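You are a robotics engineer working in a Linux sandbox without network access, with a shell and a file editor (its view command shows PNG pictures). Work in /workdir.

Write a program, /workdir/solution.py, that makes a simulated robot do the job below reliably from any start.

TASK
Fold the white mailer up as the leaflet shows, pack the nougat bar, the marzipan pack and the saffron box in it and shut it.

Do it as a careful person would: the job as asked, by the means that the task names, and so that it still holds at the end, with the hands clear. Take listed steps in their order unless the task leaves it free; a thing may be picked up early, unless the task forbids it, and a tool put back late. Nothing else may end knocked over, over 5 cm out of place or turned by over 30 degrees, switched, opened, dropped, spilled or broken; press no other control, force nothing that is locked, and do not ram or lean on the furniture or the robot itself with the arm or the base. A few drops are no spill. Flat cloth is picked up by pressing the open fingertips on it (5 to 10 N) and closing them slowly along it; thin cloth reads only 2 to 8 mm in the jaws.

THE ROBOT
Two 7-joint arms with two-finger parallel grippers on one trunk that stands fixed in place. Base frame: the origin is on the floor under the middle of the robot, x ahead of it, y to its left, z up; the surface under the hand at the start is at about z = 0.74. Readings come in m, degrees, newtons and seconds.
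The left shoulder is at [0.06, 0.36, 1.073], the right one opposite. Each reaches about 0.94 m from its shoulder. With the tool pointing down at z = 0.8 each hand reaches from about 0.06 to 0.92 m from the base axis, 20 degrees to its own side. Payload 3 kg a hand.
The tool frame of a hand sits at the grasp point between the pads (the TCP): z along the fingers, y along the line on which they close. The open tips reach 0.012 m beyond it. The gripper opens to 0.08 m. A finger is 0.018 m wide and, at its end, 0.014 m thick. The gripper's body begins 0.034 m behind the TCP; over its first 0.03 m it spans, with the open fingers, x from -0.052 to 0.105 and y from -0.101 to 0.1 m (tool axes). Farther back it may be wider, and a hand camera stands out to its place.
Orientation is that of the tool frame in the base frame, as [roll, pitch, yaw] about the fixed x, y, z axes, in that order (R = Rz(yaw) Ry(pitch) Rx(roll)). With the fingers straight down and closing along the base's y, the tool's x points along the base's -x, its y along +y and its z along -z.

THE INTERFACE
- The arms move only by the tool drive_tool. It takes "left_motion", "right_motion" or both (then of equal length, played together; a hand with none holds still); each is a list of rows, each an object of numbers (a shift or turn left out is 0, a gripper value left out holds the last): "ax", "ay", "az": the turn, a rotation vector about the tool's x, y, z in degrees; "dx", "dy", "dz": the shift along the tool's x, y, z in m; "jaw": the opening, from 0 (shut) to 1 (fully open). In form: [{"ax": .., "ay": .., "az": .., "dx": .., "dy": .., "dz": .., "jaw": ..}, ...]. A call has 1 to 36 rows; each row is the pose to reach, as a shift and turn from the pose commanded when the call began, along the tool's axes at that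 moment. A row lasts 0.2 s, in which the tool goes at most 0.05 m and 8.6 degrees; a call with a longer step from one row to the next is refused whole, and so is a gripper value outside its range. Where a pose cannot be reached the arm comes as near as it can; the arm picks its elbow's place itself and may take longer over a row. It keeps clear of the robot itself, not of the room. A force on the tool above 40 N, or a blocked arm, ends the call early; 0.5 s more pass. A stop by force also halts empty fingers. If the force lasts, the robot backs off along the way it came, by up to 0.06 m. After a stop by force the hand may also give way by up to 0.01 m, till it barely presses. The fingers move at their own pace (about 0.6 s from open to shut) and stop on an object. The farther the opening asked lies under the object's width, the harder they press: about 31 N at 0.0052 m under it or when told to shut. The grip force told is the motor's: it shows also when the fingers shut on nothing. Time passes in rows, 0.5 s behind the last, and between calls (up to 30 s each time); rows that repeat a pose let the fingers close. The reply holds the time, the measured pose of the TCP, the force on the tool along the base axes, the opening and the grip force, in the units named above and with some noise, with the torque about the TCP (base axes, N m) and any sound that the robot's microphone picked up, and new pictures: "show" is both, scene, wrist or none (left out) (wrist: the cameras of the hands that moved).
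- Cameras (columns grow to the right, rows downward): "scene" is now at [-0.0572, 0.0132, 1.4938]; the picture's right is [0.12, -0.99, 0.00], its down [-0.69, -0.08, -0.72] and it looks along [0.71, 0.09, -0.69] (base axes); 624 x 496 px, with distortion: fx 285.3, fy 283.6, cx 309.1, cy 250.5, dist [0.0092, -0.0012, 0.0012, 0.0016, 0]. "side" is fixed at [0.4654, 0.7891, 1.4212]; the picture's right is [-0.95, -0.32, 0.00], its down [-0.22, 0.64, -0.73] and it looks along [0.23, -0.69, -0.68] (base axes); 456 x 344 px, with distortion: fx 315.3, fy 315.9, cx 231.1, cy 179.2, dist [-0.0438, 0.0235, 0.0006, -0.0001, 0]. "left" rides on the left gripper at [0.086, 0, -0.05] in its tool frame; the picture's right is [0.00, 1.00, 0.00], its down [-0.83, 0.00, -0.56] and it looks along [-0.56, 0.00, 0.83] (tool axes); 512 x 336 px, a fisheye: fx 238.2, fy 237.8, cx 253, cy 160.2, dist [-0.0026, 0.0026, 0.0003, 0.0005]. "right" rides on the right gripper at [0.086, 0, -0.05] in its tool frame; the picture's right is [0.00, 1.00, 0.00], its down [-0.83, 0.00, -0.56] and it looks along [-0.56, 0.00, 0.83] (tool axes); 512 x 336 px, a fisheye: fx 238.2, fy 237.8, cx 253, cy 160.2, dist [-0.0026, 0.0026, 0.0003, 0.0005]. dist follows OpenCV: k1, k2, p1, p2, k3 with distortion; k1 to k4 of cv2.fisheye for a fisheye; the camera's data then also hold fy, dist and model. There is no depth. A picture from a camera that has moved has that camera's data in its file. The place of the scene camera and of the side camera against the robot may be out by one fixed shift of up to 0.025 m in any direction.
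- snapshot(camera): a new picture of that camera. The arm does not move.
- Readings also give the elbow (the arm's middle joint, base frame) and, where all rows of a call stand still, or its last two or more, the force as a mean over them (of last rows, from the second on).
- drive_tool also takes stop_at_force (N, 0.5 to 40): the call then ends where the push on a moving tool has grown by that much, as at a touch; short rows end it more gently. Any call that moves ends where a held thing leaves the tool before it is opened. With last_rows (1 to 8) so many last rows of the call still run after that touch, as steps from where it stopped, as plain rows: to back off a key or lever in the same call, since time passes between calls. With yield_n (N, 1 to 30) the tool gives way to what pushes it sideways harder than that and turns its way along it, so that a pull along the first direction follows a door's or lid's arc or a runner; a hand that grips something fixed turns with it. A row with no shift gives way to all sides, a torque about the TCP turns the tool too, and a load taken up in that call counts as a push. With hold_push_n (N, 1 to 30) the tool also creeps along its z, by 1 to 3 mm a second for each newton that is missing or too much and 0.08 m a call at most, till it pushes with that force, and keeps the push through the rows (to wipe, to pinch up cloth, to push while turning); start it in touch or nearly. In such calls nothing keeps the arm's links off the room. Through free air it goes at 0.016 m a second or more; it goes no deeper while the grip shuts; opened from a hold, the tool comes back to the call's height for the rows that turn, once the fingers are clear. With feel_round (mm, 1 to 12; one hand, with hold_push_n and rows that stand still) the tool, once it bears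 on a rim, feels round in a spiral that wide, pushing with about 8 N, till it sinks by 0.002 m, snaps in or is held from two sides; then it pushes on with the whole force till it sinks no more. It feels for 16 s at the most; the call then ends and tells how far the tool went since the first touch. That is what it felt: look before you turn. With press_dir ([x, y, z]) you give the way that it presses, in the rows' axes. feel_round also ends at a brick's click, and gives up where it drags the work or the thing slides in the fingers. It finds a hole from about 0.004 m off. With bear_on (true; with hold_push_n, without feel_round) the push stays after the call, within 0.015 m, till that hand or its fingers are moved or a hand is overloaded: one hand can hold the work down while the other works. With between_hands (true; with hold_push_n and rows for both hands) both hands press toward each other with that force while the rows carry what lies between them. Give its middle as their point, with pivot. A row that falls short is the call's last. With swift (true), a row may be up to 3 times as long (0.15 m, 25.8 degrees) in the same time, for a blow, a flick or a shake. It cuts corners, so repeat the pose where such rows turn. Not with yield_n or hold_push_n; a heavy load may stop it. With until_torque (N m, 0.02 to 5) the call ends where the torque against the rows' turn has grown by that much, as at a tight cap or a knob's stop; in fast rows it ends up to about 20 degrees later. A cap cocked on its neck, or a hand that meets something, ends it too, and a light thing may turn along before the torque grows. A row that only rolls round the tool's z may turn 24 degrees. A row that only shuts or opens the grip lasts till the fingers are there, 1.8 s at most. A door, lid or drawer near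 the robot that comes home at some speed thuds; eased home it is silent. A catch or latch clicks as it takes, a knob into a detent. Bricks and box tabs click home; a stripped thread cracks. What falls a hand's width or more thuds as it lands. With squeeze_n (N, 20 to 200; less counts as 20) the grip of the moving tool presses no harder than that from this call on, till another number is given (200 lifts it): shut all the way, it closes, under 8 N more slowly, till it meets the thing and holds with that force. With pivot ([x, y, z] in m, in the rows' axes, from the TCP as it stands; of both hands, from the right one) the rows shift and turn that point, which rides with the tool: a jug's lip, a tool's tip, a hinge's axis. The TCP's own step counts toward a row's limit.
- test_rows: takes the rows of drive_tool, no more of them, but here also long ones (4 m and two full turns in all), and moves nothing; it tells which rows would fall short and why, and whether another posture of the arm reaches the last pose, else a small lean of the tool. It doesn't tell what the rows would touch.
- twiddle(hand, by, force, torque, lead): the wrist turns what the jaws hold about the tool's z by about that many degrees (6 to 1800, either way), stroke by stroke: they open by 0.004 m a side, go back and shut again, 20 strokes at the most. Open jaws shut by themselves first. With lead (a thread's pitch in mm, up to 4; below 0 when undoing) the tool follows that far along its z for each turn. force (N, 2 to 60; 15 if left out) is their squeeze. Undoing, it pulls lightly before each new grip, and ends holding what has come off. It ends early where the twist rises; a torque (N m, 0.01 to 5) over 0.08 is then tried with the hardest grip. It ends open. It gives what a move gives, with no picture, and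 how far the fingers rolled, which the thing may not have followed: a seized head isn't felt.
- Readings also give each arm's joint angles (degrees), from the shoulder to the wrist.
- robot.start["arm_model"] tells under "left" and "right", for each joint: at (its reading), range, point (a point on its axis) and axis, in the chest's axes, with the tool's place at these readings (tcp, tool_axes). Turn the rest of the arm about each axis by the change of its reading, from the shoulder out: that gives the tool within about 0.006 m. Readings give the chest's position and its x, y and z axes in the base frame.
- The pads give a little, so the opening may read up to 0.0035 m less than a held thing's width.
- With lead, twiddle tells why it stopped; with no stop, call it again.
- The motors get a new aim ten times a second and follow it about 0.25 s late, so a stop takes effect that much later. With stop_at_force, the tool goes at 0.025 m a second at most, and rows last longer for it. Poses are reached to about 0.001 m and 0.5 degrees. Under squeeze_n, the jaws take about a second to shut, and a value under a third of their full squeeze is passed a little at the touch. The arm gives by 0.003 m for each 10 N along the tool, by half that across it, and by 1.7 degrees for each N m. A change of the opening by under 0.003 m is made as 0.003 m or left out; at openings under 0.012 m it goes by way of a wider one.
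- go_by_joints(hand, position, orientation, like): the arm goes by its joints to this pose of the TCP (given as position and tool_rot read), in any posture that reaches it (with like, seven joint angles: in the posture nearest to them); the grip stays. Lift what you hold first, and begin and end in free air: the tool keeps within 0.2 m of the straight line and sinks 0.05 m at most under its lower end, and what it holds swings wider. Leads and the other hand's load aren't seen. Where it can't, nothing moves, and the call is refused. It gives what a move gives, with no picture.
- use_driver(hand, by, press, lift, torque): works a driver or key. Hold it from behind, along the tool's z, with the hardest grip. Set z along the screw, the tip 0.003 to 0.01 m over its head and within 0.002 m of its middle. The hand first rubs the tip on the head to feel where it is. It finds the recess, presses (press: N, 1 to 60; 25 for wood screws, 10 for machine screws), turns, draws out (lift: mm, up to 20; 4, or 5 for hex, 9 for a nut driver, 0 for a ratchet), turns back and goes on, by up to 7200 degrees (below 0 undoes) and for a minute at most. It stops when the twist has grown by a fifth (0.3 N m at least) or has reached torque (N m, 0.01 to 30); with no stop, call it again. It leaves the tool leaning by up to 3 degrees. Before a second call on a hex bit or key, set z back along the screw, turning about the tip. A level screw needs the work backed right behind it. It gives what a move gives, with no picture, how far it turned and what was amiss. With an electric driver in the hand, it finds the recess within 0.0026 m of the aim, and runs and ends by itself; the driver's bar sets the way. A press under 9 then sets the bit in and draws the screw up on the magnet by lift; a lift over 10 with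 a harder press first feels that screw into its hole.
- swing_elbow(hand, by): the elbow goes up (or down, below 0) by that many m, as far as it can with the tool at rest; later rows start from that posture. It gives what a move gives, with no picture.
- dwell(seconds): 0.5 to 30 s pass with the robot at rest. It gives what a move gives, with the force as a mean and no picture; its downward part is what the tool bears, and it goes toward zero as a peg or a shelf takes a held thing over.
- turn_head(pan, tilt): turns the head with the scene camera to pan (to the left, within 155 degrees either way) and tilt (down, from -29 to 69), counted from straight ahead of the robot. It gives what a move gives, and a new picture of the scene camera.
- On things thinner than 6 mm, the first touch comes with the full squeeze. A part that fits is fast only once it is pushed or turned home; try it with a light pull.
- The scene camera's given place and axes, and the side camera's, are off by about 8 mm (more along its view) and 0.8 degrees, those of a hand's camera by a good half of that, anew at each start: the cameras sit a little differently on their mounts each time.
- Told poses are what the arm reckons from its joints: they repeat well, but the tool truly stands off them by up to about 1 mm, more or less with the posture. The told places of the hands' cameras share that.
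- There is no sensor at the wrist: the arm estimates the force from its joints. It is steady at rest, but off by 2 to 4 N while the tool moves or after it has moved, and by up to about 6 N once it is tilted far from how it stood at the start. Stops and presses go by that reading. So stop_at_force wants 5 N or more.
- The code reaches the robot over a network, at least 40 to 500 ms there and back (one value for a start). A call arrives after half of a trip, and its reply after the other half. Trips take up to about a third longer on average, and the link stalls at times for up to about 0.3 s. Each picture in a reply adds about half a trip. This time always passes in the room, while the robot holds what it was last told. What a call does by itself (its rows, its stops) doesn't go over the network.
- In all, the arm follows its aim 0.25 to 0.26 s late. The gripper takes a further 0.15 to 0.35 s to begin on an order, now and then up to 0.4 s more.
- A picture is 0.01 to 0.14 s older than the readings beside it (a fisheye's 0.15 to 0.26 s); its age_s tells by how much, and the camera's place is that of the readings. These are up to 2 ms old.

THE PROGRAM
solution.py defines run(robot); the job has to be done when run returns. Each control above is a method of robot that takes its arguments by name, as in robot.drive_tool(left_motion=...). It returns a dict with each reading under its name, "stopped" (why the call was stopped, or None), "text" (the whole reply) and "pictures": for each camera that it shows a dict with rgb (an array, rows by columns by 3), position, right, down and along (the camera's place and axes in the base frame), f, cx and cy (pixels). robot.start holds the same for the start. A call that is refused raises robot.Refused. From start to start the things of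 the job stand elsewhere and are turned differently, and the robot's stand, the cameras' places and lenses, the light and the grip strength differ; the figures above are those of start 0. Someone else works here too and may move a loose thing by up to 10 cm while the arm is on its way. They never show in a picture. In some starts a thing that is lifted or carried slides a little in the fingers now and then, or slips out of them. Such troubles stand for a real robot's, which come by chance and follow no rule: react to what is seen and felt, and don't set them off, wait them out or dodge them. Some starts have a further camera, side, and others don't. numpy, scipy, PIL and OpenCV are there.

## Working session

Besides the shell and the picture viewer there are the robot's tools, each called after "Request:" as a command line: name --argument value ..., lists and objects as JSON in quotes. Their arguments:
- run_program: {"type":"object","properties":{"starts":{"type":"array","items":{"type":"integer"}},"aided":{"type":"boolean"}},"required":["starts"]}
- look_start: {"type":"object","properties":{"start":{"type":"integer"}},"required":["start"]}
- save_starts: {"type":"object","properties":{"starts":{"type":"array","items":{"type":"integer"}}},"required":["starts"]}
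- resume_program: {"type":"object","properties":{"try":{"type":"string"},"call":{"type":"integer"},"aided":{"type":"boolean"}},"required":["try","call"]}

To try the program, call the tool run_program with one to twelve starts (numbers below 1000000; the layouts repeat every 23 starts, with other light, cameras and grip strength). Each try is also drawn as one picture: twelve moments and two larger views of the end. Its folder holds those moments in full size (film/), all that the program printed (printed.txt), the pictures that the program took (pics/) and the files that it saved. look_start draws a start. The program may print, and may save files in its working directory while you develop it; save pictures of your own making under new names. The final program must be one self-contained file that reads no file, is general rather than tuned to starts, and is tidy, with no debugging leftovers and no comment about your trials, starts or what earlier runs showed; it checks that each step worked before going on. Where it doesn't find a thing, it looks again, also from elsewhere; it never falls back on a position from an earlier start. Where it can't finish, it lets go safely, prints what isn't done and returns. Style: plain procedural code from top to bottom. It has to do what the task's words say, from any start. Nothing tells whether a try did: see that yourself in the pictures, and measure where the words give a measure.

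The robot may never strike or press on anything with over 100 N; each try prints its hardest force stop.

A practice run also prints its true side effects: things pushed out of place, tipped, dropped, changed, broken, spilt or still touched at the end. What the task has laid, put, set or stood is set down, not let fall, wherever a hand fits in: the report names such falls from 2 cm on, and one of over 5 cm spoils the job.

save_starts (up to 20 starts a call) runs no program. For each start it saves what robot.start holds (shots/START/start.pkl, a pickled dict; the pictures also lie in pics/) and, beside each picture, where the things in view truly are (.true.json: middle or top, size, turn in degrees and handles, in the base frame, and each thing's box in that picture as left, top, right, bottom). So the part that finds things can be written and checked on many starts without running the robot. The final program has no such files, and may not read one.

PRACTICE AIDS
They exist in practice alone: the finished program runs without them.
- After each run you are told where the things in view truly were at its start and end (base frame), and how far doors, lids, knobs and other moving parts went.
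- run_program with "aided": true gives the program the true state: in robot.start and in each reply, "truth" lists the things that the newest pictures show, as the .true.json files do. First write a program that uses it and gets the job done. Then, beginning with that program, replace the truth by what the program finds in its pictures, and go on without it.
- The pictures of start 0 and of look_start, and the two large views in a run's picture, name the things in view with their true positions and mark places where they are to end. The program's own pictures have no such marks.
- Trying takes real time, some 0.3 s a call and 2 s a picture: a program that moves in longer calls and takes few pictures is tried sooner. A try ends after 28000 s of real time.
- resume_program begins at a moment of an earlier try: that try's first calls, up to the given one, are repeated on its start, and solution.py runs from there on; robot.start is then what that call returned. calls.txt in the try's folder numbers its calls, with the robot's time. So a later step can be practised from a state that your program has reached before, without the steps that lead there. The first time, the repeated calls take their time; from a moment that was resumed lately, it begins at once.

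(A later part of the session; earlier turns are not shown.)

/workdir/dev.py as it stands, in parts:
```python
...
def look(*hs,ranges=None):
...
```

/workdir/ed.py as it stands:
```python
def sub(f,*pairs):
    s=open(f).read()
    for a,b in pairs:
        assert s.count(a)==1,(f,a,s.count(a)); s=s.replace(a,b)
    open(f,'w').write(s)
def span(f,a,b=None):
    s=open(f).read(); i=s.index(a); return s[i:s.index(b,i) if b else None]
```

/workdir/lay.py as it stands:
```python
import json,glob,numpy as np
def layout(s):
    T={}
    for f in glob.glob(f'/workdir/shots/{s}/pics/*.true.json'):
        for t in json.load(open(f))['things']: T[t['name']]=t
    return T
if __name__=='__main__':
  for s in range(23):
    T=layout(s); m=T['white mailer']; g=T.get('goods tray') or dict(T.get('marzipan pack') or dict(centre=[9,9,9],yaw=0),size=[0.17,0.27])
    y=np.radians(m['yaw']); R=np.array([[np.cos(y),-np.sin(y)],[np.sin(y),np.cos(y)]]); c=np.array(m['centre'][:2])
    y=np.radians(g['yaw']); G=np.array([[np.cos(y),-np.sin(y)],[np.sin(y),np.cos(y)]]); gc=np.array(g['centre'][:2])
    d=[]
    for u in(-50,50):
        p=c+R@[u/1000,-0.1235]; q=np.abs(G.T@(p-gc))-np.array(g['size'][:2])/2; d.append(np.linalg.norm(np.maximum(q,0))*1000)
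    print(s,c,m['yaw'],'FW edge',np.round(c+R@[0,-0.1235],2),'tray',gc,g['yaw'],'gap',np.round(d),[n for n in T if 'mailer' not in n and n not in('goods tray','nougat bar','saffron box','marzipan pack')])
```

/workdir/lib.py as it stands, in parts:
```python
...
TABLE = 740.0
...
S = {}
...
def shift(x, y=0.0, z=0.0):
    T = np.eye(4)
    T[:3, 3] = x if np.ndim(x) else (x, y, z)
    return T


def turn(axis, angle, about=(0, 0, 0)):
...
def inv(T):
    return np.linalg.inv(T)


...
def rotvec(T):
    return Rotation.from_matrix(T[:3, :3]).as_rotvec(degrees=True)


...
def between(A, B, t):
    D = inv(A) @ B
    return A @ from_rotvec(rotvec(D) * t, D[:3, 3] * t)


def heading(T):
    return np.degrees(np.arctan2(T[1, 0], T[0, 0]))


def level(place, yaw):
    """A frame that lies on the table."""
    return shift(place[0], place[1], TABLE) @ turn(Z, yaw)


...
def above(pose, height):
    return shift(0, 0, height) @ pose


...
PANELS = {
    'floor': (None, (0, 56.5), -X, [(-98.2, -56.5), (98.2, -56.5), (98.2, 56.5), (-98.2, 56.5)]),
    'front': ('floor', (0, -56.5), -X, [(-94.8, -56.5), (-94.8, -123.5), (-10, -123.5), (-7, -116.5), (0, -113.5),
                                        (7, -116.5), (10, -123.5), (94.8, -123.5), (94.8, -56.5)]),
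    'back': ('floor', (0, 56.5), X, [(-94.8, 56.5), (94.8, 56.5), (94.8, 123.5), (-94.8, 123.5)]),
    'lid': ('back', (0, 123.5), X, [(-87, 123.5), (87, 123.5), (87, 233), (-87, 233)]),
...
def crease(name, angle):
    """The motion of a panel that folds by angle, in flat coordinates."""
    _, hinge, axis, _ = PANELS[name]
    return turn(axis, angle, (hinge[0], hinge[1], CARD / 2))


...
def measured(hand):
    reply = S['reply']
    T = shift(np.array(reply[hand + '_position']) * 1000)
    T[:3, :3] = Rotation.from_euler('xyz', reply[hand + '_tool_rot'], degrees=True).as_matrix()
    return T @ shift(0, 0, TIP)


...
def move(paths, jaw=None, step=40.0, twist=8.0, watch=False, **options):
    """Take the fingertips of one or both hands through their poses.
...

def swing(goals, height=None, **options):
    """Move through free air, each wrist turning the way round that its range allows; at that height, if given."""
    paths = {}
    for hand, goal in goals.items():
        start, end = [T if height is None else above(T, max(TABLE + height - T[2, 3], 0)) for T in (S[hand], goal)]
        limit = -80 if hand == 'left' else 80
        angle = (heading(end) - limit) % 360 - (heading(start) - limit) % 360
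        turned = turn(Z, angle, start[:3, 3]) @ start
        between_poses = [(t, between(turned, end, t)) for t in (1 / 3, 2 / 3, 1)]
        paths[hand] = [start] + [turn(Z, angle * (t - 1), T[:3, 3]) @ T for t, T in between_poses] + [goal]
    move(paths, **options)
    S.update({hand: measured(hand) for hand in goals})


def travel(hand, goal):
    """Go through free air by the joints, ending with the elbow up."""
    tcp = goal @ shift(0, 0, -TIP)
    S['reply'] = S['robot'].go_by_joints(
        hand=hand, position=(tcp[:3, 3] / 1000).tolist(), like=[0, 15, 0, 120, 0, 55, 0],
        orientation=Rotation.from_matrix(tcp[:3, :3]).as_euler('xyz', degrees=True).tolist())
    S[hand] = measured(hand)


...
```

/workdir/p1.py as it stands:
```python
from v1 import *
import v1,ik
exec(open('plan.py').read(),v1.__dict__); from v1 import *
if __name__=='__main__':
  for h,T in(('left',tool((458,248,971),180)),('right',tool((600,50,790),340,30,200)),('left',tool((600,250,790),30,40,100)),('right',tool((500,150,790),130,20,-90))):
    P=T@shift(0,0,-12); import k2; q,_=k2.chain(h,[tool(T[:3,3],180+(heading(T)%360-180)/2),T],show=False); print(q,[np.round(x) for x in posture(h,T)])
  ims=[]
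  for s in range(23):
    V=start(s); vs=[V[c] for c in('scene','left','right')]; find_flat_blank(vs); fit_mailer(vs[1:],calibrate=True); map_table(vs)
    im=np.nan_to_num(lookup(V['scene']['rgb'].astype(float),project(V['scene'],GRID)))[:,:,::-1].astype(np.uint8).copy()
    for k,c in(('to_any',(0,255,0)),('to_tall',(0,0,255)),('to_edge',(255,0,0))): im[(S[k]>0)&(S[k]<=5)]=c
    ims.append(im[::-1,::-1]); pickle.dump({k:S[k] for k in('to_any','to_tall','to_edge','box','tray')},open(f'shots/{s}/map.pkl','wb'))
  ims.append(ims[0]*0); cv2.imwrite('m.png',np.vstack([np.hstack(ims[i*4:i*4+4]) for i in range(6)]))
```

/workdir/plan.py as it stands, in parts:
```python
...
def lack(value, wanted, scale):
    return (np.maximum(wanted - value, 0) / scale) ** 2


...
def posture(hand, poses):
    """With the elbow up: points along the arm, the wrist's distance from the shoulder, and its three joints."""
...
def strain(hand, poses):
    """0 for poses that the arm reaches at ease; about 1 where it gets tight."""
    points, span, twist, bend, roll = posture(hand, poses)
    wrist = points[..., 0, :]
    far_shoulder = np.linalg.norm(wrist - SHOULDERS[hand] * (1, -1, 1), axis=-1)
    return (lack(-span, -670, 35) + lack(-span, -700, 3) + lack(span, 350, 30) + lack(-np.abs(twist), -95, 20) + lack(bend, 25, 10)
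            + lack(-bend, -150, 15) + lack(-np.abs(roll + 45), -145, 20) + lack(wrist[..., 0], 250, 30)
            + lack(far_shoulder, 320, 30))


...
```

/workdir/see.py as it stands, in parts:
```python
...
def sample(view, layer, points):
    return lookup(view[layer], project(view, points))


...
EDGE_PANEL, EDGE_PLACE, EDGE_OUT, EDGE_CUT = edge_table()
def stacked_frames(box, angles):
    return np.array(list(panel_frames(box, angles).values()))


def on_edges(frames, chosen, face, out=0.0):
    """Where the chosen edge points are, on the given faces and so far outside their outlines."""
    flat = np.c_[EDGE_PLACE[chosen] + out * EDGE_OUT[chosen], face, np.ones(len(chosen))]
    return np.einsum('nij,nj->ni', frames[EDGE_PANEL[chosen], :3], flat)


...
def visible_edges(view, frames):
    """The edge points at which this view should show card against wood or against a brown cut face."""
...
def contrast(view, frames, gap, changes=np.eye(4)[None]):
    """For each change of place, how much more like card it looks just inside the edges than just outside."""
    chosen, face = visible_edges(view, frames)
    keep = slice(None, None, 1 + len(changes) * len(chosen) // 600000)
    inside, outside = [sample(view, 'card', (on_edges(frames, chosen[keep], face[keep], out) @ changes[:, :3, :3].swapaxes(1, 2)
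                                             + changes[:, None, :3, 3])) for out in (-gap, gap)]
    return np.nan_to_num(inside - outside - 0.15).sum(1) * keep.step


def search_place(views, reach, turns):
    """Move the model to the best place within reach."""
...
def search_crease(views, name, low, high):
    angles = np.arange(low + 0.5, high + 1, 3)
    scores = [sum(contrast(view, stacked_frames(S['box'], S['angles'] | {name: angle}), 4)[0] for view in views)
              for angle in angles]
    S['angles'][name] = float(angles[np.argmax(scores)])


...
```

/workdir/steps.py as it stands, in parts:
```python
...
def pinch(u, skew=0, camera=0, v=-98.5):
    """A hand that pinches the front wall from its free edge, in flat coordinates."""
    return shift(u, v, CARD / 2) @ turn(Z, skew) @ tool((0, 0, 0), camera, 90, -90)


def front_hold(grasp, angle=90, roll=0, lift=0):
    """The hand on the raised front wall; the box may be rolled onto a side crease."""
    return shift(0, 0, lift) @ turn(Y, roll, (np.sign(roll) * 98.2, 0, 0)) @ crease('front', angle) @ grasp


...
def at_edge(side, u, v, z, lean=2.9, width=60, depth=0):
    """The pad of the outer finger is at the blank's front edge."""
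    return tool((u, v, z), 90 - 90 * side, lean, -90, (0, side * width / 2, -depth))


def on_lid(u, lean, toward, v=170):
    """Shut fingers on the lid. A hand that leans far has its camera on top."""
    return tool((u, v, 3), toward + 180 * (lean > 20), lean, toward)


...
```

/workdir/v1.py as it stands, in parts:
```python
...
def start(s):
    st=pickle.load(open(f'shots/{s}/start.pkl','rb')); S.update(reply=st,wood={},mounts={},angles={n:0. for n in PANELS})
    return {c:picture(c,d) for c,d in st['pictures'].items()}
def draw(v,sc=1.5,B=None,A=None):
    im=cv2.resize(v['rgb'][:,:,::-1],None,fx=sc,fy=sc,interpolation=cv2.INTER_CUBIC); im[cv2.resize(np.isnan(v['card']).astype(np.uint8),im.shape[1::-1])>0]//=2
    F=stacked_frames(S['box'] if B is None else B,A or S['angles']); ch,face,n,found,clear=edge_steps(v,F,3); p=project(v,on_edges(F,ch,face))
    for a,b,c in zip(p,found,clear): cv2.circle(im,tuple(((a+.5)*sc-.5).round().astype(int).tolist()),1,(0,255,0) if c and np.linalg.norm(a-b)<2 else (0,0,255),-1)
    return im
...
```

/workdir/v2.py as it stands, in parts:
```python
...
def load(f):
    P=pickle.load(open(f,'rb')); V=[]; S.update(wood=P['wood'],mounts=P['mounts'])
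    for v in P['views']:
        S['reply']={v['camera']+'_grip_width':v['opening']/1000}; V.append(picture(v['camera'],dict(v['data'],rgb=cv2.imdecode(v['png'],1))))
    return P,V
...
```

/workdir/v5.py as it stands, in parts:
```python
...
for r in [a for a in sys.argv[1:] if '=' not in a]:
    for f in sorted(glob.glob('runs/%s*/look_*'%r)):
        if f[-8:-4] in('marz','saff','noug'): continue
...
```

```bash
cd /workdir; cat k7.py; ls maps; python3 -c "
import pickle
s=pickle.load(open('shots/0/start.pkl','rb'))
for h in('left','right'):
    m=s['arm_model'][h]
    print([j['range'] for j in m['joints']] if 'joints' in m else m)
"; sed -n '/^27[4-9] /,/^300 /p' runs/096_start8/moves.txt | cut -c1-200; cat v2.py
```

```text
from p2 import *
import glob
def mymin(o,key=None):
    o=sorted(o,key=key); L.extend(o); return o[0]
S.update(pickle.load(open('maps/%s.pkl'%sys.argv[1],'rb'))); L=[]; v1.min=mymin; plan_scoop(); del v1.min
for c,push,side,u,H in L[:int(sys.argv[2])]:
    n=-H[:3,2]; T=S['box']@shift(0,push)
    hands={HANDS[-side]:[H],HANDS[side]:[at_edge(side,u,-150,0),at_edge(side,u,-135,9.5,30,80),at_edge(side,u,-78,104),at_edge(side,u,-51,138,38,0,20),front_hold(pinch(u,0,90-90*side),55)]}
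    print('c%.1f push%d side%d u%d lean%.0f az%.0f '%(c,push,side,u,np.degrees(np.arccos(n[2])),np.degrees(np.arctan2(n[1],n[0])))+why(T,[hands],np.zeros((1,3)),[(u,-135),(u,170)]),posture(HANDS[-side],T@above(H,21))[1].round())
2.pkl
3.pkl
{'at': [7.66, -16.04, 8.26, 150.16, 3.15, 45.81, 13.38], 'range': [[-164.0, 164.0], [-99.0, 99.0], [-164.0, 164.0], [6.0, 174.0], [-164.0, 164.0], [-33.0, 179.0], [-209.0, 119.0]], 'point': [[0.06, 0.36, 0.0], [0.06, 0.36, 0.0], [-0.0265, 0.3716, 0.3037], [0.0497, 0.3494, 0.3263], [0.3722, 0.268, 0.1174], [0.3722, 0.268, 0.1174], [0.4577, 0.2477, 0.0103]], 'axis': [[0.0, 0.0, -1.0], [0.1332, 0.9911, 0.0], [0.2738, -0.0368, -0.9611], [0.2687, 0.9624, 0.0397], [-0.697, 0.1658, 0.6976], [0.2317, 0.9728, 0.0003], [0.0007, -0.0005, 1.0]], 'slides': [False, False, False, False, False, False, False], 'tcp': [0.4576, 0.2477, -0.0897], 'tool_axes': [[-1.0, 0.0003, 0.0007], [0.0003, 1.0, 0.0005], [-0.0007, 0.0005, -1.0]]}
{'at': [4.66, 2.78, 2.25, 113.5, -0.14, 63.69, 7.01], 'range': [[-164.0, 164.0], [-99.0, 99.0], [-164.0, 164.0], [6.0, 174.0], [-164.0, 164.0], [-33.0, 179.0], [-209.0, 119.0]], 'point': [[0.06, -0.36, 0.0], [0.06, -0.36, 0.0], [0.0753, -0.3588, 0.3156], [0.1571, -0.3488, 0.3116], [0.5351, -0.3028, 0.2156], [0.5351, -0.3028, 0.2156], [0.6226, -0.2922, 0.1087]], 'axis': [[0.0, 0.0, 1.0], [-0.0812, 0.9967, 0.0], [0.0484, 0.0039, 0.9988], [-0.1203, 0.9927, 0.0019], [0.8901, 0.1087, -0.4427], [-0.1214, 0.9926, -0.0002], [0.0007, -0.0001, -1.0]], 'slides': [False, False, False, False, False, False, False], 'tcp': [0.6226, -0.2922, 0.0087], 'tool_axes': [[-1.0, 0.0007, -0.0007], [0.0007, 1.0, -0.0001], [0.0007, -0.0001, -1.0]]}
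275 swing/pinch_wings l[-169  115  210] F[ 3  0 -1] w80 r[169 115 209] F[0 0 1] w80 [  15   34  -40  103   62  102 -106] [  0  65  38  55  24  84 -67] 
279 pinch_wings/fold_wings l[-114   90  114] F[ 3 -1 -1] w80 r[114  89 114] F[ 2  0 -1] w80 [  18   40  -35  109   68   93 -112] [  4  69  37  62  24  72 -72] 
280 grip_both/pinch_wings l[-114   89  118] F[ 1 -2  9] w8 r[115  90 115] F[ 3  1 -1] w0 [  17   40  -35  108   68   94 -110] [  3  68  37  62  24  72 -72] 
281 grip_both/let_go_both l[-114   89  118] F[ 2 -1 -2] w40 r[115  90 115] F[1 1 0] w40 [  17   40  -34  108   68   95 -110] [  3  68  37  63  24  72 -72] 
282 let_go_both/pinch_wings l[-169  114  149] F[ 3  0 -2] w40 r[169 114 150] F[ 1 -1 -1] w40 [  12   40  -36  103   64   99 -110] [  1  69  37  55  23  81 -71] 
283 swing/pinch_wings l[-169  114  210] F[ 3  1 -2] w80 r[169 114 211] F[ 1 -1 -1] w80 [  14   34  -39  103   62  102 -106] [  0  64  38  56  24  83 -67] 
287 swing/park l[-386  106  280] F[ 1 -1  0] w80 r[201 150 211] F[1 0 0] w80 [ 30  -3 -58 126  -3  55 -27] [  0  64  38  56  24  83 -67] 
288 swing/take_hold l[-386  107  280] F[1 0 1] w80 r[ 40 -60 103] F[ 1  1 -2] w34 [ 30  -3 -58 126  -3  55 -27] [ 36  34  20 106 -19  41 -36] 
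289 take_hold/pinch_wings l[-386  107  280] F[1 0 1] w80 r[ 40 -58  44] F[-1  0  2] w34 [ 30  -3 -58 126  -3  55 -27] [ 37  41  17 104 -22  36 -34] 
290 grip/take_hold l[-386  107  280] F[1 0 1] w80 r[ 40 -59  44] F[-1 -1  2] w3 [ 30  -3 -58 126  -3  55 -27] [ 37  41  17 104 -21  37 -34] 
291 slide/slide l[-386  107  280] F[1 0 0] w80 r[ 74 -28  44] F[1 0 0] w3 [ 30  -3 -58 126  -3  55 -27] [ 34  42  17 104 -21  37 -37] 
292 grip/let_go l[-425   61  280] F[1 0 0] w80 r[ 40 -58  44] F[ 1 -1  0] w30 [ 30  -3 -58 126  -3  55 -27] [ 34  42  17 104 -21  37 -37] 
293 back_off/let_go l[-425   61  280] F[1 0 0] w80 r[ 40 -63 174] F[1 1 1] w30 [ 30  -3 -58 126  -3  55 -27] [ 30  27  22 105 -15  48 -41] 
294 swing/pinch_wings l[-168  114  209] F[ 3  0 -1] w80 r[168 115 210] F[0 0 0] w80 [  13   35  -37  101   61  103 -106] [ -2  58  35  66  29  79 -70] 
298 pinch_wings/fold_wings l[-115   90  115] F[ 2  1 -2] w80 r[114  89 115] F[0 1 0] w80 [  18   41  -34  106   67   94 -112] [  2  64  35  69  30  69 -74] 
299 grip_both/pinch_wings l[-115   90  116] F[ 3 -1  2] w3 r[115  90 115] F[2 1 2] w3 [  17   41  -34  106   67   94 -112] [  2  64  35  69  29  69 -74] 
300 fold_wings/play l[-115   84  121] F[1 3 4] w3 r[114  76 124] F[2 0 3] w3 [  37   47  -56  112   80  100 -123] [  1  50  35  93  37  43 -77] 
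# v2.py RUN N... : replay looks, draw overlay (top: estimate, bottom: truth)
from v1 import *
import v1,glob
def load(f):
    P=pickle.load(open(f,'rb')); V=[]; S.update(wood=P['wood'],mounts=P['mounts'])
    for v in P['views']:
        S['reply']={v['camera']+'_grip_width':v['opening']/1000}; V.append(picture(v['camera'],dict(v['data'],rgb=cv2.imdecode(v['png'],1))))
    return P,V
def replay(f):
    P,V=load(f); n=len(set(v['camera'] for v in V)); V=V[-n:]
    S.update(box=P['box'],angles=FLAT|{k:(0 if abs(a)<4 and k!='floor' else 90 if abs(a-90)<5 and k[0] in('outer','top','inner','front ear','back ear') else a) for k,a in P['angles'].items()}); it=iter(V); pic=v1.picture; v1.picture=lambda h:next(it)
    ok=look(*[v['camera'] for v in V],ranges=P['ranges']); v1.picture=pic; return P,V,ok
if __name__=='__main__':
  rows=[]
  for n in sys.argv[2:]:
    f=glob.glob('runs/%s*/look_%02d_*'%(sys.argv[1],int(n)))[0]; P,V,ok=replay(f); E=inv(P['tfloor'])@S['box']
    print(f,ok,E[:2,3],'%.1f'%heading(E)," ".join("%s:%d/%d@%.0f"%(k if isinstance(k,str) else "lr"[k[1]>0]+k[0].replace(" ",""),*v,S["angles"][k]) for k,v in S["shown"].items() if v[1]))
    r=[draw(v,1.2) for v in V]; rows.append(np.hstack(r+[0*r[0]]*(2-len(r))))
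  cv2.imwrite('m.png',np.vstack(rows))
```

```bash
cd /workdir; cat m2.py p2.py; ls runs | tail -40 | tr '\n' ' '; ls runs/*/look_01_survey.pkl | wc -l
```

```text
# m2.py RUN... : redo survey maps from saved pictures
from m1 import *
from v2 import load
import os
ims=[]
for r in sys.argv[1:]:
    for f in sorted(glob.glob('runs/%s*/look_01_survey.pkl'%r)):
        P,V=load(f); S['box']=P['box']; map_table(V); n=int(f.split('start')[1].split('/')[0]); os.makedirs('maps',exist_ok=True)
        pickle.dump({k:S[k] for k in('box','to_tall','to_any','to_edge','tray')},open('maps/%d.pkl'%(n%23),'wb'))
        im=draw_map().copy(); cv2.putText(im,'%d/%d'%(n,n%23),(2,175),0,0.4,(255,255,0)); ims.append(im)
ims+=[0*ims[0]]*(-len(ims)%5*(len(ims)>5)); cv2.imwrite('m.png',np.vstack([np.hstack(ims[k:k+5]) for k in range(0,len(ims),5)]))
from p1 import *
import v1
for f in('steps.py','close.py'): exec(open(f).read(),v1.__dict__)
from v1 import *
old=v1.best_place; LOG=[]
def bp(liked,yaws,*needs,**k):
    T=old(liked,yaws,*needs,**k); LOG.append((T,needs,liked)); return T
v1.best_place=bp
def why(T,scenes,card,resting):
    P=T[None]; pts=np.vstack([card]+[apply(H,HAND_POINTS) for sc in scenes for ps in sc.values() for H in ps]); o=[]
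    for n,v,w in(('any',least('to_any',P,pts[pts[:,2]<36])[0],20),('tall',least('to_tall',P,pts[pts[:,2]<290])[0],32),('edge',least('to_edge',P,[(u,v,0) for u,v in resting])[0],12)):
        if v<w: o.append('%s%.0f'%(n,v))
    for i,sc in enumerate(scenes):
      for h,ps in sc.items():
        s=strain(h,T@np.array(ps)); k=s.argmax()
        if s[k]>0.6:
            w,sp,tw,be,ro=posture(h,T@ps[k]); w=w[0]; o.append('%s%d.%d:%.1f(sp%.0f tw%.0f be%.0f ro%.0f x%.0f f%.0f)'%(h[0],i,k,s[k],sp,tw,be,ro,w[0],np.linalg.norm(w-SHOULDERS[h]*(1,-1,1))))
      if len(sc)==2:
        l,r=[posture(h,T@np.array(sc[h]))[0].reshape(-1,3) for h in HANDS.values()]; g=np.linalg.norm(l[:,None]-r,axis=2).min()
        if g<175: o.append('gap%d:%.0f'%(i,g))
    return ' '.join(o)
HALF=dict.fromkeys(PANELS,0)|dict(front=88,back=89,lid=-55,flap=52)|{(n,-1):90 for n in('front ear','back ear','outer','top','inner')}
FULL=HALF|{(n,1):90 for n in('front ear','back ear','outer','top','inner')}
def plans():
    LOG.clear(); first_place(); second_place(); third_place(); S['angles']=HALF; fourth_place(); S['angles']=FULL; last_place(); return list(LOG)
if __name__=='__main__':
  S.update(pickle.load(open('maps/%s.pkl'%(sys.argv[1] if sys.argv[1:] else 2),'rb'))); t=time.time()
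  for T,needs,liked in plans():
    print(liked,'nominal:',why(level(liked,liked[2]),*needs),'| chosen',T[:2,3],round(heading(T)),why(T,*needs))
  print(time.time()-t)
066_start2 067_start2 068_start2 069_start2 070_start2 071_start2 072_start2 073_start2 074_start2 075_start2 076_start2 077_start2 078_start2 079_start2 080_start2 081_start2 082_start18 082_start20 082_start25 082_start4 083_start18 083_start25 084_start2 085_start25 086_start25 087_start25 087_start3 088_start25 088_start3 089_start3 090_start3 091_start3 092_start3 093_start3 094_start3 095_start3 096_start10 096_start14 096_start2 096_start8 12
```

```bash
cd /workdir; python3 - <<'E'
from ed import *
sub('plan.py',("lack(-np.abs(roll + 45), -145, 20) + lack(wrist[..., 0], 250, 30)\n            + lack(far_shoulder, 320, 30))","lack(-np.abs(roll + 45), -145, 20) + lack(-np.abs(roll + 45), -155, 2)\n            + lack(wrist[..., 0], 250, 30) + lack(far_shoulder, 320, 30))"))
E
python3 m2.py 096; python3 k7.py 14 8; python3 k7.py 10 3; for k in 8 10 14; do python3 p2.py $k; done
```

```text
c2.1 push60 side1 u-40 lean35 az90  352.0
c2.5 push60 side1 u-40 lean18 az90  339.0
c2.7 push60 side1 u-40 lean35 az115 l0.0:0.6(sp349 tw-111 be31 ro16 x380 f876) 338.0
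c3.0 push90 side1 u-70 lean35 az90  351.0
c3.1 push120 side1 u-70 lean35 az115  334.0
c3.3 push90 side1 u-70 lean18 az90  335.0
c3.5 push60 side1 u-40 lean18 az115 l0.0:1.5(sp368 tw-93 be13 ro-137 x396 f827) 351.0
c4.0 push120 side1 u-70 lean18 az115 l0.0:1.1(sp354 tw-89 be15 ro-143 x380 f872) 337.0
c8.0 push0 side1 u-70 lean35 az140 r0.4:7.2(sp595 tw-132 be6 ro48 x556 f554) 651.0
c8.0 push0 side1 u-70 lean18 az115 r0.4:7.2(sp595 tw-132 be6 ro48 x556 f554) gap0:170 664.0
c8.2 push0 side1 u-70 lean18 az140 r0.4:7.2(sp595 tw-132 be6 ro48 x556 f554) gap0:164 637.0
(570, 80, -20) nominal: any-60 tall16 l1.4:3.3(sp341 tw-131 be46 ro-111 x386 f714) | chosen [546. 188.] -20 l1.4:2.9(sp306 tw-112 be52 ro-111 x361 f801)
(620, 90, -75) nominal: any-90 tall-62 gap0:158 | chosen [596. 270.] -55 any10 tall25 l0.1:0.7(sp419 tw-48 be17 ro-57 x474 f837) gap0:158
(565, 30, -15) nominal: any-90 tall27 | chosen [553. 126.] -5 
(580, 150, 100) nominal: any-60 l1.6:116.5(sp421 tw-47 be28 ro-221 x471 f881) | chosen [604. 198.] 110 any10 tall25 r1.0:1.3(sp702 tw26 be56 ro-88 x625 f651) l1.6:114.1(sp405 tw-53 be25 ro-221 x450 f894)
(570, 100, -90) nominal: any-35 l0.1:48.4(sp416 tw-112 be56 ro-214 x470 f817) r0.1:66.6(sp470 tw136 be45 ro-216 x473 f655) | chosen [582. 184.] -90 any15 tall25 l0.1:31.5(sp429 tw-100 be60 ro-211 x479 f893) r0.1:60.5(sp523 tw142 be38 ro-215 x484 f600)
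2.3056728839874268
(570, 80, -20) nominal: any-5 l1.4:3.3(sp341 tw-131 be46 ro-111 x386 f714) | chosen [558. 116.] -20 l1.4:3.2(sp322 tw-125 be48 ro-112 x374 f741)
(620, 90, -75) nominal: any-14 gap0:158 | chosen [608. 114.] -85 gap0:158
(565, 30, -15) nominal: any-32 edge-80 | chosen [649. 102.] -15 any10 edge10 r0.0:5.6(sp706 tw11 be75 ro-140 x678 f729)
(580, 150, 100) nominal: l1.6:116.5(sp421 tw-47 be28 ro-221 x471 f881) | chosen [580. 150.] 100 l1.6:116.5(sp421 tw-47 be28 ro-221 x471 f881)
(570, 100, -90) nominal: l0.1:48.4(sp416 tw-112 be56 ro-214 x470 f817) r0.1:66.6(sp470 tw136 be45 ro-216 x473 f655) | chosen [570. 100.] -90 l0.1:48.4(sp416 tw-112 be56 ro-214 x470 f817) r0.1:66.6(sp470 tw136 be45 ro-216 x473 f655)
2.270066499710083
(570, 80, -20) nominal: any-59 tall-59 l1.4:3.3(sp341 tw-131 be46 ro-111 x386 f714) | chosen [498. 188.] -30 l1.4:3.1(sp297 tw-97 be56 ro-110 x349 f824)
(620, 90, -75) nominal: any-11 tall-123 gap0:158 | chosen [560. 270.] -65 tall18 l0.4:1.5(sp314 tw-14 be24 ro-76 x367 f772) gap0:158
(565, 30, -15) nominal: any-70 tall-70 | chosen [505. 150.] 15 r0.1:1.0(sp409 tw-76 be15 ro32 x242 f415)
(580, 150, 100) nominal: tall-21 l1.6:116.5(sp421 tw-47 be28 ro-221 x471 f881) | chosen [544. 138.] 110 tall-5 l1.6:116.9(sp349 tw-68 be21 ro131 x401 f815)
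(570, 100, -90) nominal: any-50 tall-46 l0.1:48.4(sp416 tw-112 be56 ro-214 x470 f817) r0.1:66.6(sp470 tw136 be45 ro-216 x473 f655) | chosen [522. 184.] -110 any15 tall18 l0.1:18.3(sp458 tw-79 be69 ro-208 x504 f924) r0.1:41.7(sp451 tw-171 be41 ro120 x372 f510) l4.0:3.4(sp404 tw96 be7 ro94 x519 f815) r4.0:2.4(sp529 tw93 be9 ro-71 x408 f507)
2.207584857940674
```

View /workdir/m.png

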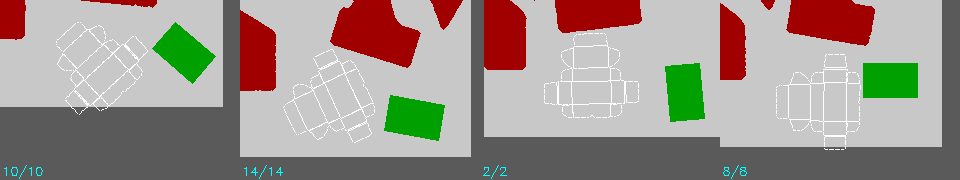

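```bash
cd /workdir; cat > k9.py <<'E'
from p2 import *
S.update(pickle.load(open('maps/14.pkl','rb')))
side,u=1,-40;H=on_lid(-40,35,90)
for push in(0,30,60):
    T=S['box']@shift(0,push)
    for h,P in [('left',above(H,170)),('left',H)]+[('right',P) for P in [at_edge(side,u,-150,0),at_edge(side,u,-135,9.5,30,80),at_edge(side,u,-78,104),at_edge(side,u,-51,138,38,0,20),front_hold(pinch(u,0,90-90*side),55)]]:
        print(push,h,np.round(posture(h,T@P)[1:]),strain(h,T@P).round(1),round(heading(T@P)))
E
python3 k9.py
```

```text
0 left [315. -58.  41.  55.] 1.4 -65
0 left [372. -89.  34.  21.] 0.0 -65
0 right [ 627.    4.   41. -167.] 0.0 25
0 right [ 619.   45.   43. -201.] 0.4 25
0 right [ 641.    3.   52. -160.] 0.0 25
0 right [ 619.   51.   49. -199.] 0.2 25
0 right [ 622.   51.   45. -204.] 5.6 25
30 left [312. -56.  44.  53.] 1.6 -65
30 left [366. -85.  34.  20.] 0.0 -65
30 right [ 636.    4.   42. -164.] 0.0 25
30 right [ 625.   45.   43. -198.] 0.2 25
30 right [ 652.    3.   53. -158.] 0.0 25
30 right [ 626.   51.   48. -196.] 0.1 25
30 right [ 628.   52.   45. -202.] 1.6 25
60 left [311. -53.  46.  51.] 1.7 -65
60 left [363. -81.  35.  19.] 0.0 -65
60 right [ 646.    4.   43. -162.] 0.0 25
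60 right [ 632.   45.   42. -196.] 0.1 25
60 right [ 665.    3.   56. -156.] 0.0 25
60 right [ 634.   51.   48. -194.] 0.0 25
60 right [ 635.   52.   44. -200.] 0.2 25
```

```bash
cd /workdir; python3 - <<'E'
from ed import *
sub('plan.py',(" + lack(-np.abs(roll + 45), -155, 2)\n            + lack(wrist[..., 0], 250, 30) + lack(far_shoulder, 320, 30))"," + lack(wrist[..., 0], 250, 30)\n            + lack(far_shoulder, 320, 30))"))
sub('lib.py',(span('lib.py','def swing(','def travel('),'''def way_round(hand, start, end):
    """Poses from start to end, turning the way round that keeps the wrist's roll within its range."""
    shortest = (heading(end) - heading(start) + 180) % 360 - 180
    turned = turn(Z, shortest, start[:3, 3]) @ start
    ways = []
    for angle in (shortest, shortest - np.copysign(360, shortest)):
        way = [between(turned, end, t) for t in np.linspace(0, 1, 25)]
        way = [turn(Z, angle * (t - 1), T[:3, 3]) @ T for t, T in zip(np.linspace(0, 1, 25), way)]
        rolls = np.unwrap(np.r_[S['reply'][hand + '_joint angles'][6], posture(hand, np.array(way))[4]], period=360)
        ways.append((abs(rolls[-1] + 45) + abs(angle) / 50, way[::8]))
    return min(ways, key=lambda option: option[0])[1]


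def swing(goals, height=None, **options):
    """Move through free air; at that height, if given."""
    def raised(pose):
        return pose if height is None else above(pose, max(TABLE + height - pose[2, 3], 0))

    move({hand: way_round(hand, raised(S[hand]), raised(goal)) + [goal] for hand, goal in goals.items()}, **options)
    S.update({hand: measured(hand) for hand in goals})


'''))
E
python3 v2.py 096_start2 1 2>&1 | tail -1; ls runs/096_start2 | grep look | tr '\n' ' '
```

```text
KeyError: 'angles'
look_01_survey.pkl look_02_take_blank.pkl look_03_fold_front.pkl look_04_fold_front.pkl look_05_fold_front.pkl look_06_fold_back.pkl look_07_fold_left_ears.pkl look_08_ears_in.pkl look_09_prebend_left.pkl look_10_take_flap.pkl look_11_close_left_side.pkl look_12_close_left_side.pkl look_13_fold_flap.pkl look_14_fold_right_ears.pkl look_15_fold_right_ears.pkl look_16_ears_in.pkl look_17_ears_in.pkl look_18_pack_goods.pkl look_19_marz.pkl look_20_marz.pkl look_21_lay_in.pkl look_22_lay_in.pkl look_23_saff.pkl look_24_saff.pkl look_25_saff.pkl look_26_saff.pkl look_27_saff.pkl look_28_lay_in.pkl look_29_lay_in.pkl look_30_noug.pkl look_31_noug.pkl look_32_noug.pkl look_33_noug.pkl look_34_lay_in.pkl look_35_lay_in.pkl look_36_pinch_wings.pkl look_37_fold_wings.pkl look_38_tuck_wings.pkl look_39_tuck_flap.pkl look_40_shut_lid.pkl look_41_tuck_flap.pkl look_42_shut_lid.pkl look_43_tuck_flap.pkl look_44_shut_lid.pkl 
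```

```bash
cd /workdir; cat v1.py | head -30; cat > v6.py <<'E'
# v6.py RUN N... : replay looks exactly; left estimate, right truth
from v2 import *
def replay2(f):
    P,V=load(f); n=len(set(v['camera'] for v in V)); V=V[-n:]
    S.update(box=P['box'],angles=dict(P['angles'])); it=iter(V); pic=v1.picture; v1.picture=lambda h:next(it)
    ok=look(*[v['camera'] for v in V],ranges=P['ranges']); v1.picture=pic; return P,V,ok
if __name__=='__main__':
  rows=[]
  for a in sys.argv[1:]:
    r,n=a.split(':'); f=glob.glob('runs/%s*/look_%02d_*'%(r,int(n)))[0]; P,V,ok=replay2(f); E=inv(P['tfloor'])@S['box']
    print(a,ok,E[:2,3],'%.1f'%heading(E)," ".join("%s:%d/%d@%.0f(%.0f)"%(k if isinstance(k,str) else "lr"[k[1]>0]+k[0].replace(" ",""),*v,S["angles"][k],P['tangles'].get(k,0)) for k,v in S["shown"].items() if v[1]))
    rows+=[draw(v,1.0) for v in V]
  rows+=[0*rows[0]]*(-len(rows)%3*(len(rows)>3)); cv2.imwrite('m.png',np.vstack([np.hstack(rows[k:k+3]) for k in range(0,len(rows),3)]))
E
python3 v6.py 096_start2:40 096_start2:42 096_start2:44 096_start2:16 096_start2:17 096_start2:14
```

```text
import pickle,time,sys
from lay import layout
exec(open('lib.py').read()); exec(open('see.py').read())
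np.set_printoptions(precision=1,suppress=True,linewidth=200)
def start(s):
    st=pickle.load(open(f'shots/{s}/start.pkl','rb')); S.update(reply=st,wood={},mounts={},angles={n:0. for n in PANELS})
    return {c:picture(c,d) for c,d in st['pictures'].items()}
def draw(v,sc=1.5,B=None,A=None):
    im=cv2.resize(v['rgb'][:,:,::-1],None,fx=sc,fy=sc,interpolation=cv2.INTER_CUBIC); im[cv2.resize(np.isnan(v['card']).astype(np.uint8),im.shape[1::-1])>0]//=2
    F=stacked_frames(S['box'] if B is None else B,A or S['angles']); ch,face,n,found,clear=edge_steps(v,F,3); p=project(v,on_edges(F,ch,face))
    for a,b,c in zip(p,found,clear): cv2.circle(im,tuple(((a+.5)*sc-.5).round().astype(int).tolist()),1,(0,255,0) if c and np.linalg.norm(a-b)<2 else (0,0,255),-1)
    return im
if __name__=='__main__':
  ims=[]
  for s in range(23):
    t=time.time(); V=start(s); m=layout(s)['white mailer']; T=level(np.array(m['centre'])*1000,m['yaw'])
    sc=find_flat_blank([V[c] for c in('scene','left','right')]); D=inv(T)@S['box']; t1=time.time()-t
    q=fit_mailer([V['left'],V['right']],calibrate=True); E=inv(T)@S['box']
    print(s,'%.2f'%sc,D[:2,3],'%.0f'%heading(D),'| %.2f'%q,E[:3,3],'%.1f'%heading(E),'t %.1f %.1f'%(t1,time.time()-t-t1))
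    if s in(3,10,14): ims.append(np.hstack([draw(V['left']),draw(V['right'])]))
  cv2.imwrite('m.png',np.vstack(ims))
096_start2:40 True [0.6 1.1] -0.1 front:5/5@89(89) back:1/1@91(91) lid:18/27@60(88) flap:21/31@81(91) rtop:17/17@90(92)
096_start2:42 True [0.7 1.1] -0.1 front:5/5@88(89) back:1/1@91(91) lid:20/28@62(91) flap:24/31@83(89) rtop:17/17@90(92)
096_start2:44 True [0.2 0.7] 0.0 front:54/55@88(89) back:1/1@91(91) lid:19/19@94(91) flap:23/23@84(89) lfrontear:1/1@90(90) louter:2/2@90(90) ltop:12/12@90(91) rtop:17/17@90(92)
096_start2:16 True [ 0.6 -1.5] 0.5 floor:1/2@0(0) front:14/16@88(88) back:10/10@85(89) lfrontear:0/1@90(90) lbackear:1/1@90(90) louter:0/1@90(90) ltop:8/17@90(89) lwing:24/25@0(-1) router:22/22@0(2) rinner:34/36@0(0) rwing:1/1@0(0)
096_start2:17 True [ 1.1 -0.4] 0.2 floor:1/1@0(0) front:11/13@87(88) back:10/10@87(89) lfrontear:1/2@90(90) lbackear:1/1@90(90) louter:0/1@90(90) ltop:9/17@90(89) lwing:23/25@0(-1) rfrontear:7/8@87(91) router:22/22@0(2) rinner:36/36@0(0)
096_start2:14 True [-1.4  2.4] 0.1 floor:1/2@0(0) front:5/5@88(88) ltop:17/17@90(89) rfrontear:8/8@-13(-14) rbackear:14/15@0(1) router:1/1@0(2) rinner:17/17@0(0) rwing:9/9@0(0)
```

View /workdir/m.png

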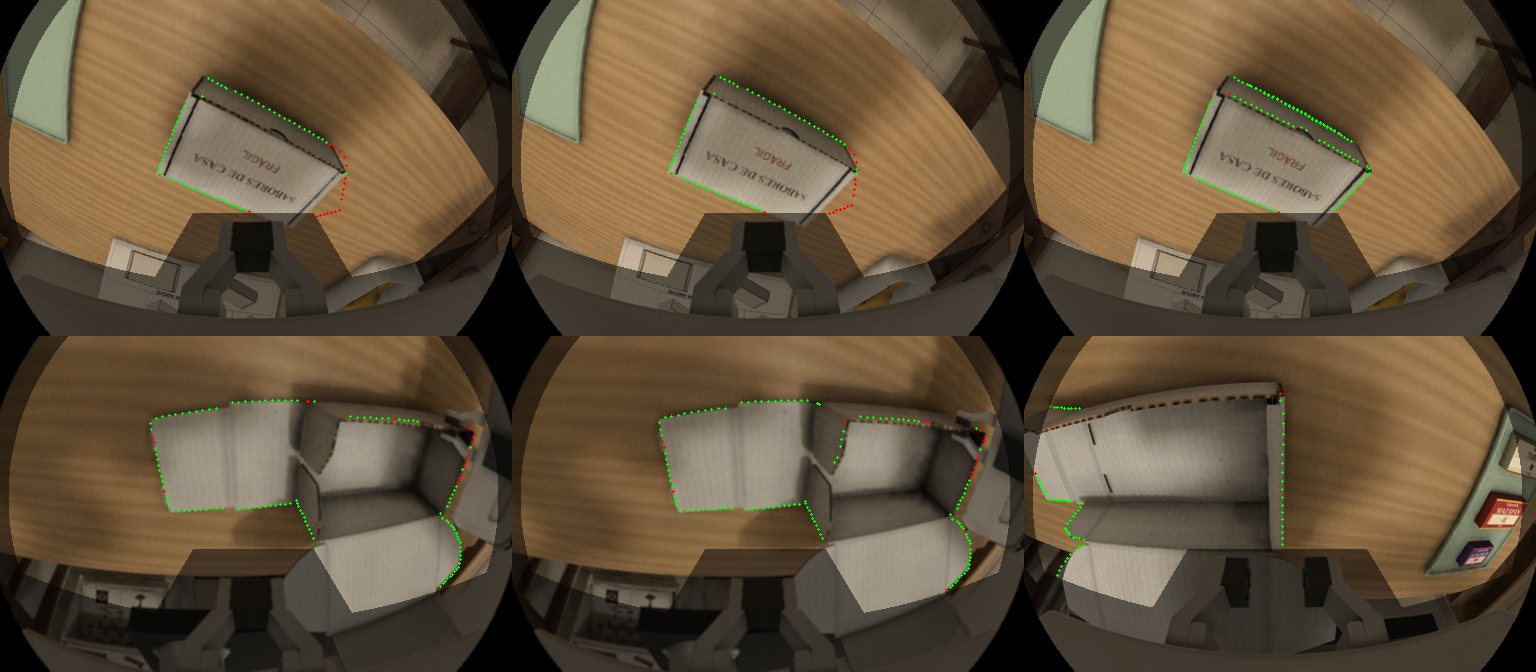

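```bash
cd /workdir; cat > v7.py <<'E'
# v7.py RUN... : replay all looks, print outliers
from v6 import *
n=0;errs=[]
for r in sys.argv[1:]:
  for f in sorted(glob.glob('runs/%s*/look_*'%r)):
    P=pickle.load(open(f,'rb'))
    if 'angles' not in P or len(P['seen'])<4: continue
    P,V,ok=replay2(f); T=P['tfloor']; fl=lambda T:level(T[:3,3],heading(T)); rock=-rotvec(inv(fl(T))@T)[0]; E=inv(fl(T@crease('floor',-max(rock,0))))@S['box']; e=np.linalg.norm(E[:2,3]); errs.append(e)
    bad=['%s=%.0f(%.0f)'%(k,S['angles'][k],P['tangles'][k]) for k in P['ranges'] or {} if k in P['seen'] and k!='floor' and abs(S['angles'][k]-P['tangles'][k])>7]
    if not ok or e>4 or abs(heading(E))>2 or bad: print(f[5:-4].replace('_start','s').replace('/look_',':'),ok,'%d/%d'%tuple(np.sum(list(S['shown'].values()),0)),E[:2,3],'%.1f'%heading(E),*bad)
print(len(errs),np.mean(errs),np.percentile(errs,[50,90]))
E
time python3 v7.py 096 095 094 093 092 091
python3 - <<'E'
from ed import *
sub('see.py',("return np.nan_to_num(inside - outside - 0.15).sum(1) * keep.step","return np.nan_to_num(inside - outside - 0.15 - 3 * np.maximum(0.25 - inside, 0)).sum(1) * keep.step"),
("    S['angles'][name] = float(angles[np.argmax(scores)])","    S['angles'][name] = float(angles[np.argmax(scores - np.abs(angles - S['angles'][name]) / 30)])"))
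E
echo; python3 v7.py 096 095 094 093 092 091
```

```text
096s2:10_take_flap True 143/188 [ 5.6 -3.1] 0.7
096s2:13_fold_flap True 71/96 [-5.8  1.7] -0.1
096s2:14_fold_right_ears True 72/74 [-1.4  2.4] 0.1 lid=-38(-56)
096s2:16_ears_in True 115/132 [ 0.6 -1.5] 0.5 ('front ear', 1)=-24(87) ('back ear', 1)=64(88)
096s2:17_ears_in True 121/136 [ 1.1 -0.4] 0.2 ('back ear', 1)=64(92)
096s2:40_shut_lid True 62/81 [0.6 1.1] -0.1 lid=60(88)
096s2:42_shut_lid True 67/82 [0.7 1.1] -0.1 lid=62(91)
096s8:13_close_left_side False 12/78 [-2.1  6.8] -0.1
096s8:17_ears_in True 112/126 [2.2 0. ] 0.3 ('front ear', 1)=-20(88) ('back ear', 1)=60(88)
096s8:18_ears_in True 119/133 [ 1.7 -0.3] 0.1 ('back ear', 1)=64(92)
096s8:40_shut_lid True 65/84 [-1.3  1.2] 0.4 lid=65(90)
096s8:42_shut_lid True 67/84 [-1.2  1.3] 0.3 lid=66(90)
092s3:19_pack True 54/83 [-2.3  5.4] 0.2
091s3:08_ears_in True 97/163 [1.4 0.6] 0.4 ('front ear', -1)=73(83)
091s3:12_fold_flap True 80/100 [-3.9  1.5] 0.1
091s3:13_close_right_side True 69/79 [-2.1  0.7] -0.0 lid=-70(-56)
091s3:15_ears_in True 108/134 [2.1 0.4] 0.1 ('front ear', 1)=-18(87) ('back ear', 1)=58(88)
109 1.7430042658344824 [1.4 3.3]

096s10:08_ears_in True 126/157 [0.7 0.8] -0.1 ('back ear', -1)=81(61)
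096s2:10_take_flap True 143/188 [ 5.6 -3.1] 0.7
096s2:13_fold_flap True 71/95 [-5.5  2. ] -0.2
096s2:16_ears_in True 120/135 [ 0.6 -1.6] 0.5 ('back ear', 1)=66(88)
096s2:17_ears_in True 117/132 [ 1.2 -0.3] 0.2 ('back ear', 1)=66(92)
096s2:40_shut_lid True 87/93 [0.1 0.5] 0.1 lid=-14(88)
096s2:42_shut_lid True 69/85 [0.8 1. ] -0.2 lid=65(91)
096s8:13_close_left_side False 10/78 [-2.1  6.8] -0.1
096s8:17_ears_in True 113/135 [ 2.2 -0. ] 0.3 ('front ear', 1)=69(88) ('back ear', 1)=64(88)
096s8:18_ears_in True 119/133 [ 1.7 -0.3] 0.1 ('back ear', 1)=64(92)
096s8:40_shut_lid True 86/98 [-1.2  1.6] 0.1 lid=46(90)
096s8:42_shut_lid True 68/84 [-1.2  1.3] 0.3 lid=64(90)
092s3:19_pack True 54/83 [-2.3  5.4] 0.2
091s3:08_ears_in True 97/163 [1.4 0.6] 0.4 ('front ear', -1)=73(83)
091s3:13_close_right_side True 68/78 [-2.1  0.7] -0.0 lid=-67(-56)
091s3:15_ears_in True 110/147 [1.6 0.5] -0.1 ('front ear', 1)=70(87) ('back ear', 1)=58(88)
109 1.7209386373241777 [1.4 3.3]
real	0m27.937s
user	0m26.930s
sys	0m0.343s
```

```bash
cd /workdir; cat > v8.py <<'E'
from v6 import *
for a in sys.argv[1:]:
    r,n=a.split(':'); f=glob.glob('runs/%s*/look_%02d_*'%(r,int(n)))[0]; P,V=load(f); V=V[-1:]; S.update(box=P['box'],angles=dict(P['angles'])); print({k:round(v) for k,v in P['angles'].items()})
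    search_place(V,24,6); E=inv(P['tfloor'])@S['box']; print(E[:2,3],heading(E))
    for a in (-14,20,45,60,75,85,90,93):
        F=stacked_frames(S['box'],S['angles']|{'lid':a}); ch,face=visible_edges(V[0],F)
        i,o=[sample(V[0],'card',on_edges(F,ch,face,out)) for out in(-4,4)]
        print(a,'%.1f'%contrast(V[0],F,4)[0],' '.join('%s:%d i%.2f o%.2f'%(k,(EDGE_PANEL[ch]==j).sum(),np.nanmean(i[EDGE_PANEL[ch]==j]),np.nanmean(o[EDGE_PANEL[ch]==j])) for j,k in enumerate(PANELS) if (EDGE_PANEL[ch]==j).sum()>3))
cv2.imwrite('m.png',cv2.resize(np.nan_to_num(V[0]['card'])*255,None,fx=1.5,fy=1.5))
E
python3 v8.py 096_start8:40 096_start2:40
```

```text
{'floor': 0, 'front': 92, 'back': 87, 'lid': 43, 'flap': 81, ('front ear', -1): 90, ('back ear', -1): 90, ('outer', -1): 90, ('top', -1): 90, ('inner', -1): 90, ('wing', -1): 88, ('front ear', 1): 90, ('back ear', 1): 90, ('outer', 1): 90, ('top', 1): 90, ('inner', 1): 90, ('wing', 1): 88}
[-1.8 -2.6] 2.808694789345234
-14 -6.3 front:57 i0.45 o0.38 lid:22 i0.30 o0.29 ('top', -1):17 i0.87 o0.03 ('outer', 1):7 i0.65 o0.17 ('top', 1):10 i1.00 o0.84
20 -15.8 front:57 i0.45 o0.38 lid:18 i0.09 o0.10 flap:15 i0.57 o0.81 ('top', -1):17 i0.87 o0.03 ('outer', 1):7 i0.65 o0.17 ('top', 1):10 i1.00 o0.84 ('wing', 1):9 i1.00 o0.98
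45 14.2 front:57 i0.45 o0.38 back:4 i0.98 o0.57 flap:20 i0.94 o0.44 ('top', -1):17 i0.87 o0.03 ('outer', 1):7 i0.65 o0.17
60 5.1 front:36 i0.35 o0.25 lid:25 i0.99 o0.86 flap:10 i0.64 o0.56 ('top', -1):17 i0.87 o0.03
75 8.8 front:8 i0.32 o0.28 lid:27 i0.99 o0.76 flap:29 i0.31 o0.18 ('top', -1):17 i0.87 o0.03
85 10.2 front:29 i0.55 o0.52 lid:23 i1.00 o0.59 flap:25 i0.22 o0.17 ('top', -1):17 i0.87 o0.03 ('outer', 1):7 i0.65 o0.17
90 10.2 front:30 i0.55 o0.51 lid:18 i1.00 o0.49 flap:25 i0.24 o0.18 ('top', -1):17 i0.87 o0.03 ('outer', 1):7 i0.65 o0.17 ('top', 1):10 i1.00 o0.84
93 11.7 front:31 i0.55 o0.51 lid:18 i1.00 o0.46 flap:25 i0.27 o0.19 ('top', -1):17 i0.87 o0.03 ('outer', 1):7 i0.65 o0.17 ('top', 1):10 i1.00 o0.84
{'floor': 0, 'front': 92, 'back': 91, 'lid': 44, 'flap': 81, ('front ear', -1): 90, ('back ear', -1): 90, ('outer', -1): 90, ('top', -1): 90, ('inner', -1): 90, ('wing', -1): 88, ('front ear', 1): 90, ('back ear', 1): 90, ('outer', 1): 90, ('top', 1): 90, ('inner', 1): 90, ('wing', 1): 88}
[ 0.7 -0.5] 0.2968887606738541
-14 24.5 front:54 i0.57 o0.30 lid:5 i0.29 o0.28 ('outer', -1):7 i0.59 o0.13 ('top', -1):13 i1.00 o0.34 ('top', 1):17 i0.97 o0.07
20 4.8 front:54 i0.57 o0.30 lid:4 i0.00 o0.02 flap:10 i0.00 o-0.00 ('outer', -1):7 i0.59 o0.13 ('top', -1):10 i0.99 o0.35 ('wing', -1):8 i-0.06 o0.08 ('top', 1):17 i0.97 o0.07
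45 13.7 front:35 i0.57 o0.22 flap:11 i-0.01 o-0.03 ('outer', -1):5 i0.66 o0.06 ('top', 1):17 i0.97 o0.07
60 13.0 front:6 i0.59 o0.37 lid:27 i0.71 o0.50 flap:31 i0.48 o-0.02 ('top', 1):17 i0.97 o0.07
75 0.5 lid:30 i0.90 o0.36 flap:29 i0.04 o0.01 ('outer', -1):4 i0.52 o0.20 ('top', 1):17 i0.97 o0.07
85 5.1 front:24 i0.56 o0.45 lid:20 i1.00 o0.38 flap:27 i0.01 o0.00 ('outer', -1):7 i0.59 o0.13 ('top', -1):13 i1.00 o0.34 ('top', 1):17 i0.97 o0.07
90 6.2 front:25 i0.57 o0.47 lid:20 i1.00 o0.33 flap:26 i0.00 o-0.01 ('outer', -1):7 i0.59 o0.13 ('top', -1):13 i1.00 o0.34 ('top', 1):17 i0.97 o0.07
93 9.5 front:26 i0.56 o0.45 lid:20 i1.00 o0.31 flap:25 i0.02 o-0.02 ('outer', -1):7 i0.59 o0.13 ('top', -1):13 i1.00 o0.34 ('top', 1):17 i0.97 o0.07[ WARN:0@0.633] global loadsave.cpp:1063 imwrite_ Unsupported depth image for selected encoder is fallbacked to CV_8U.
```

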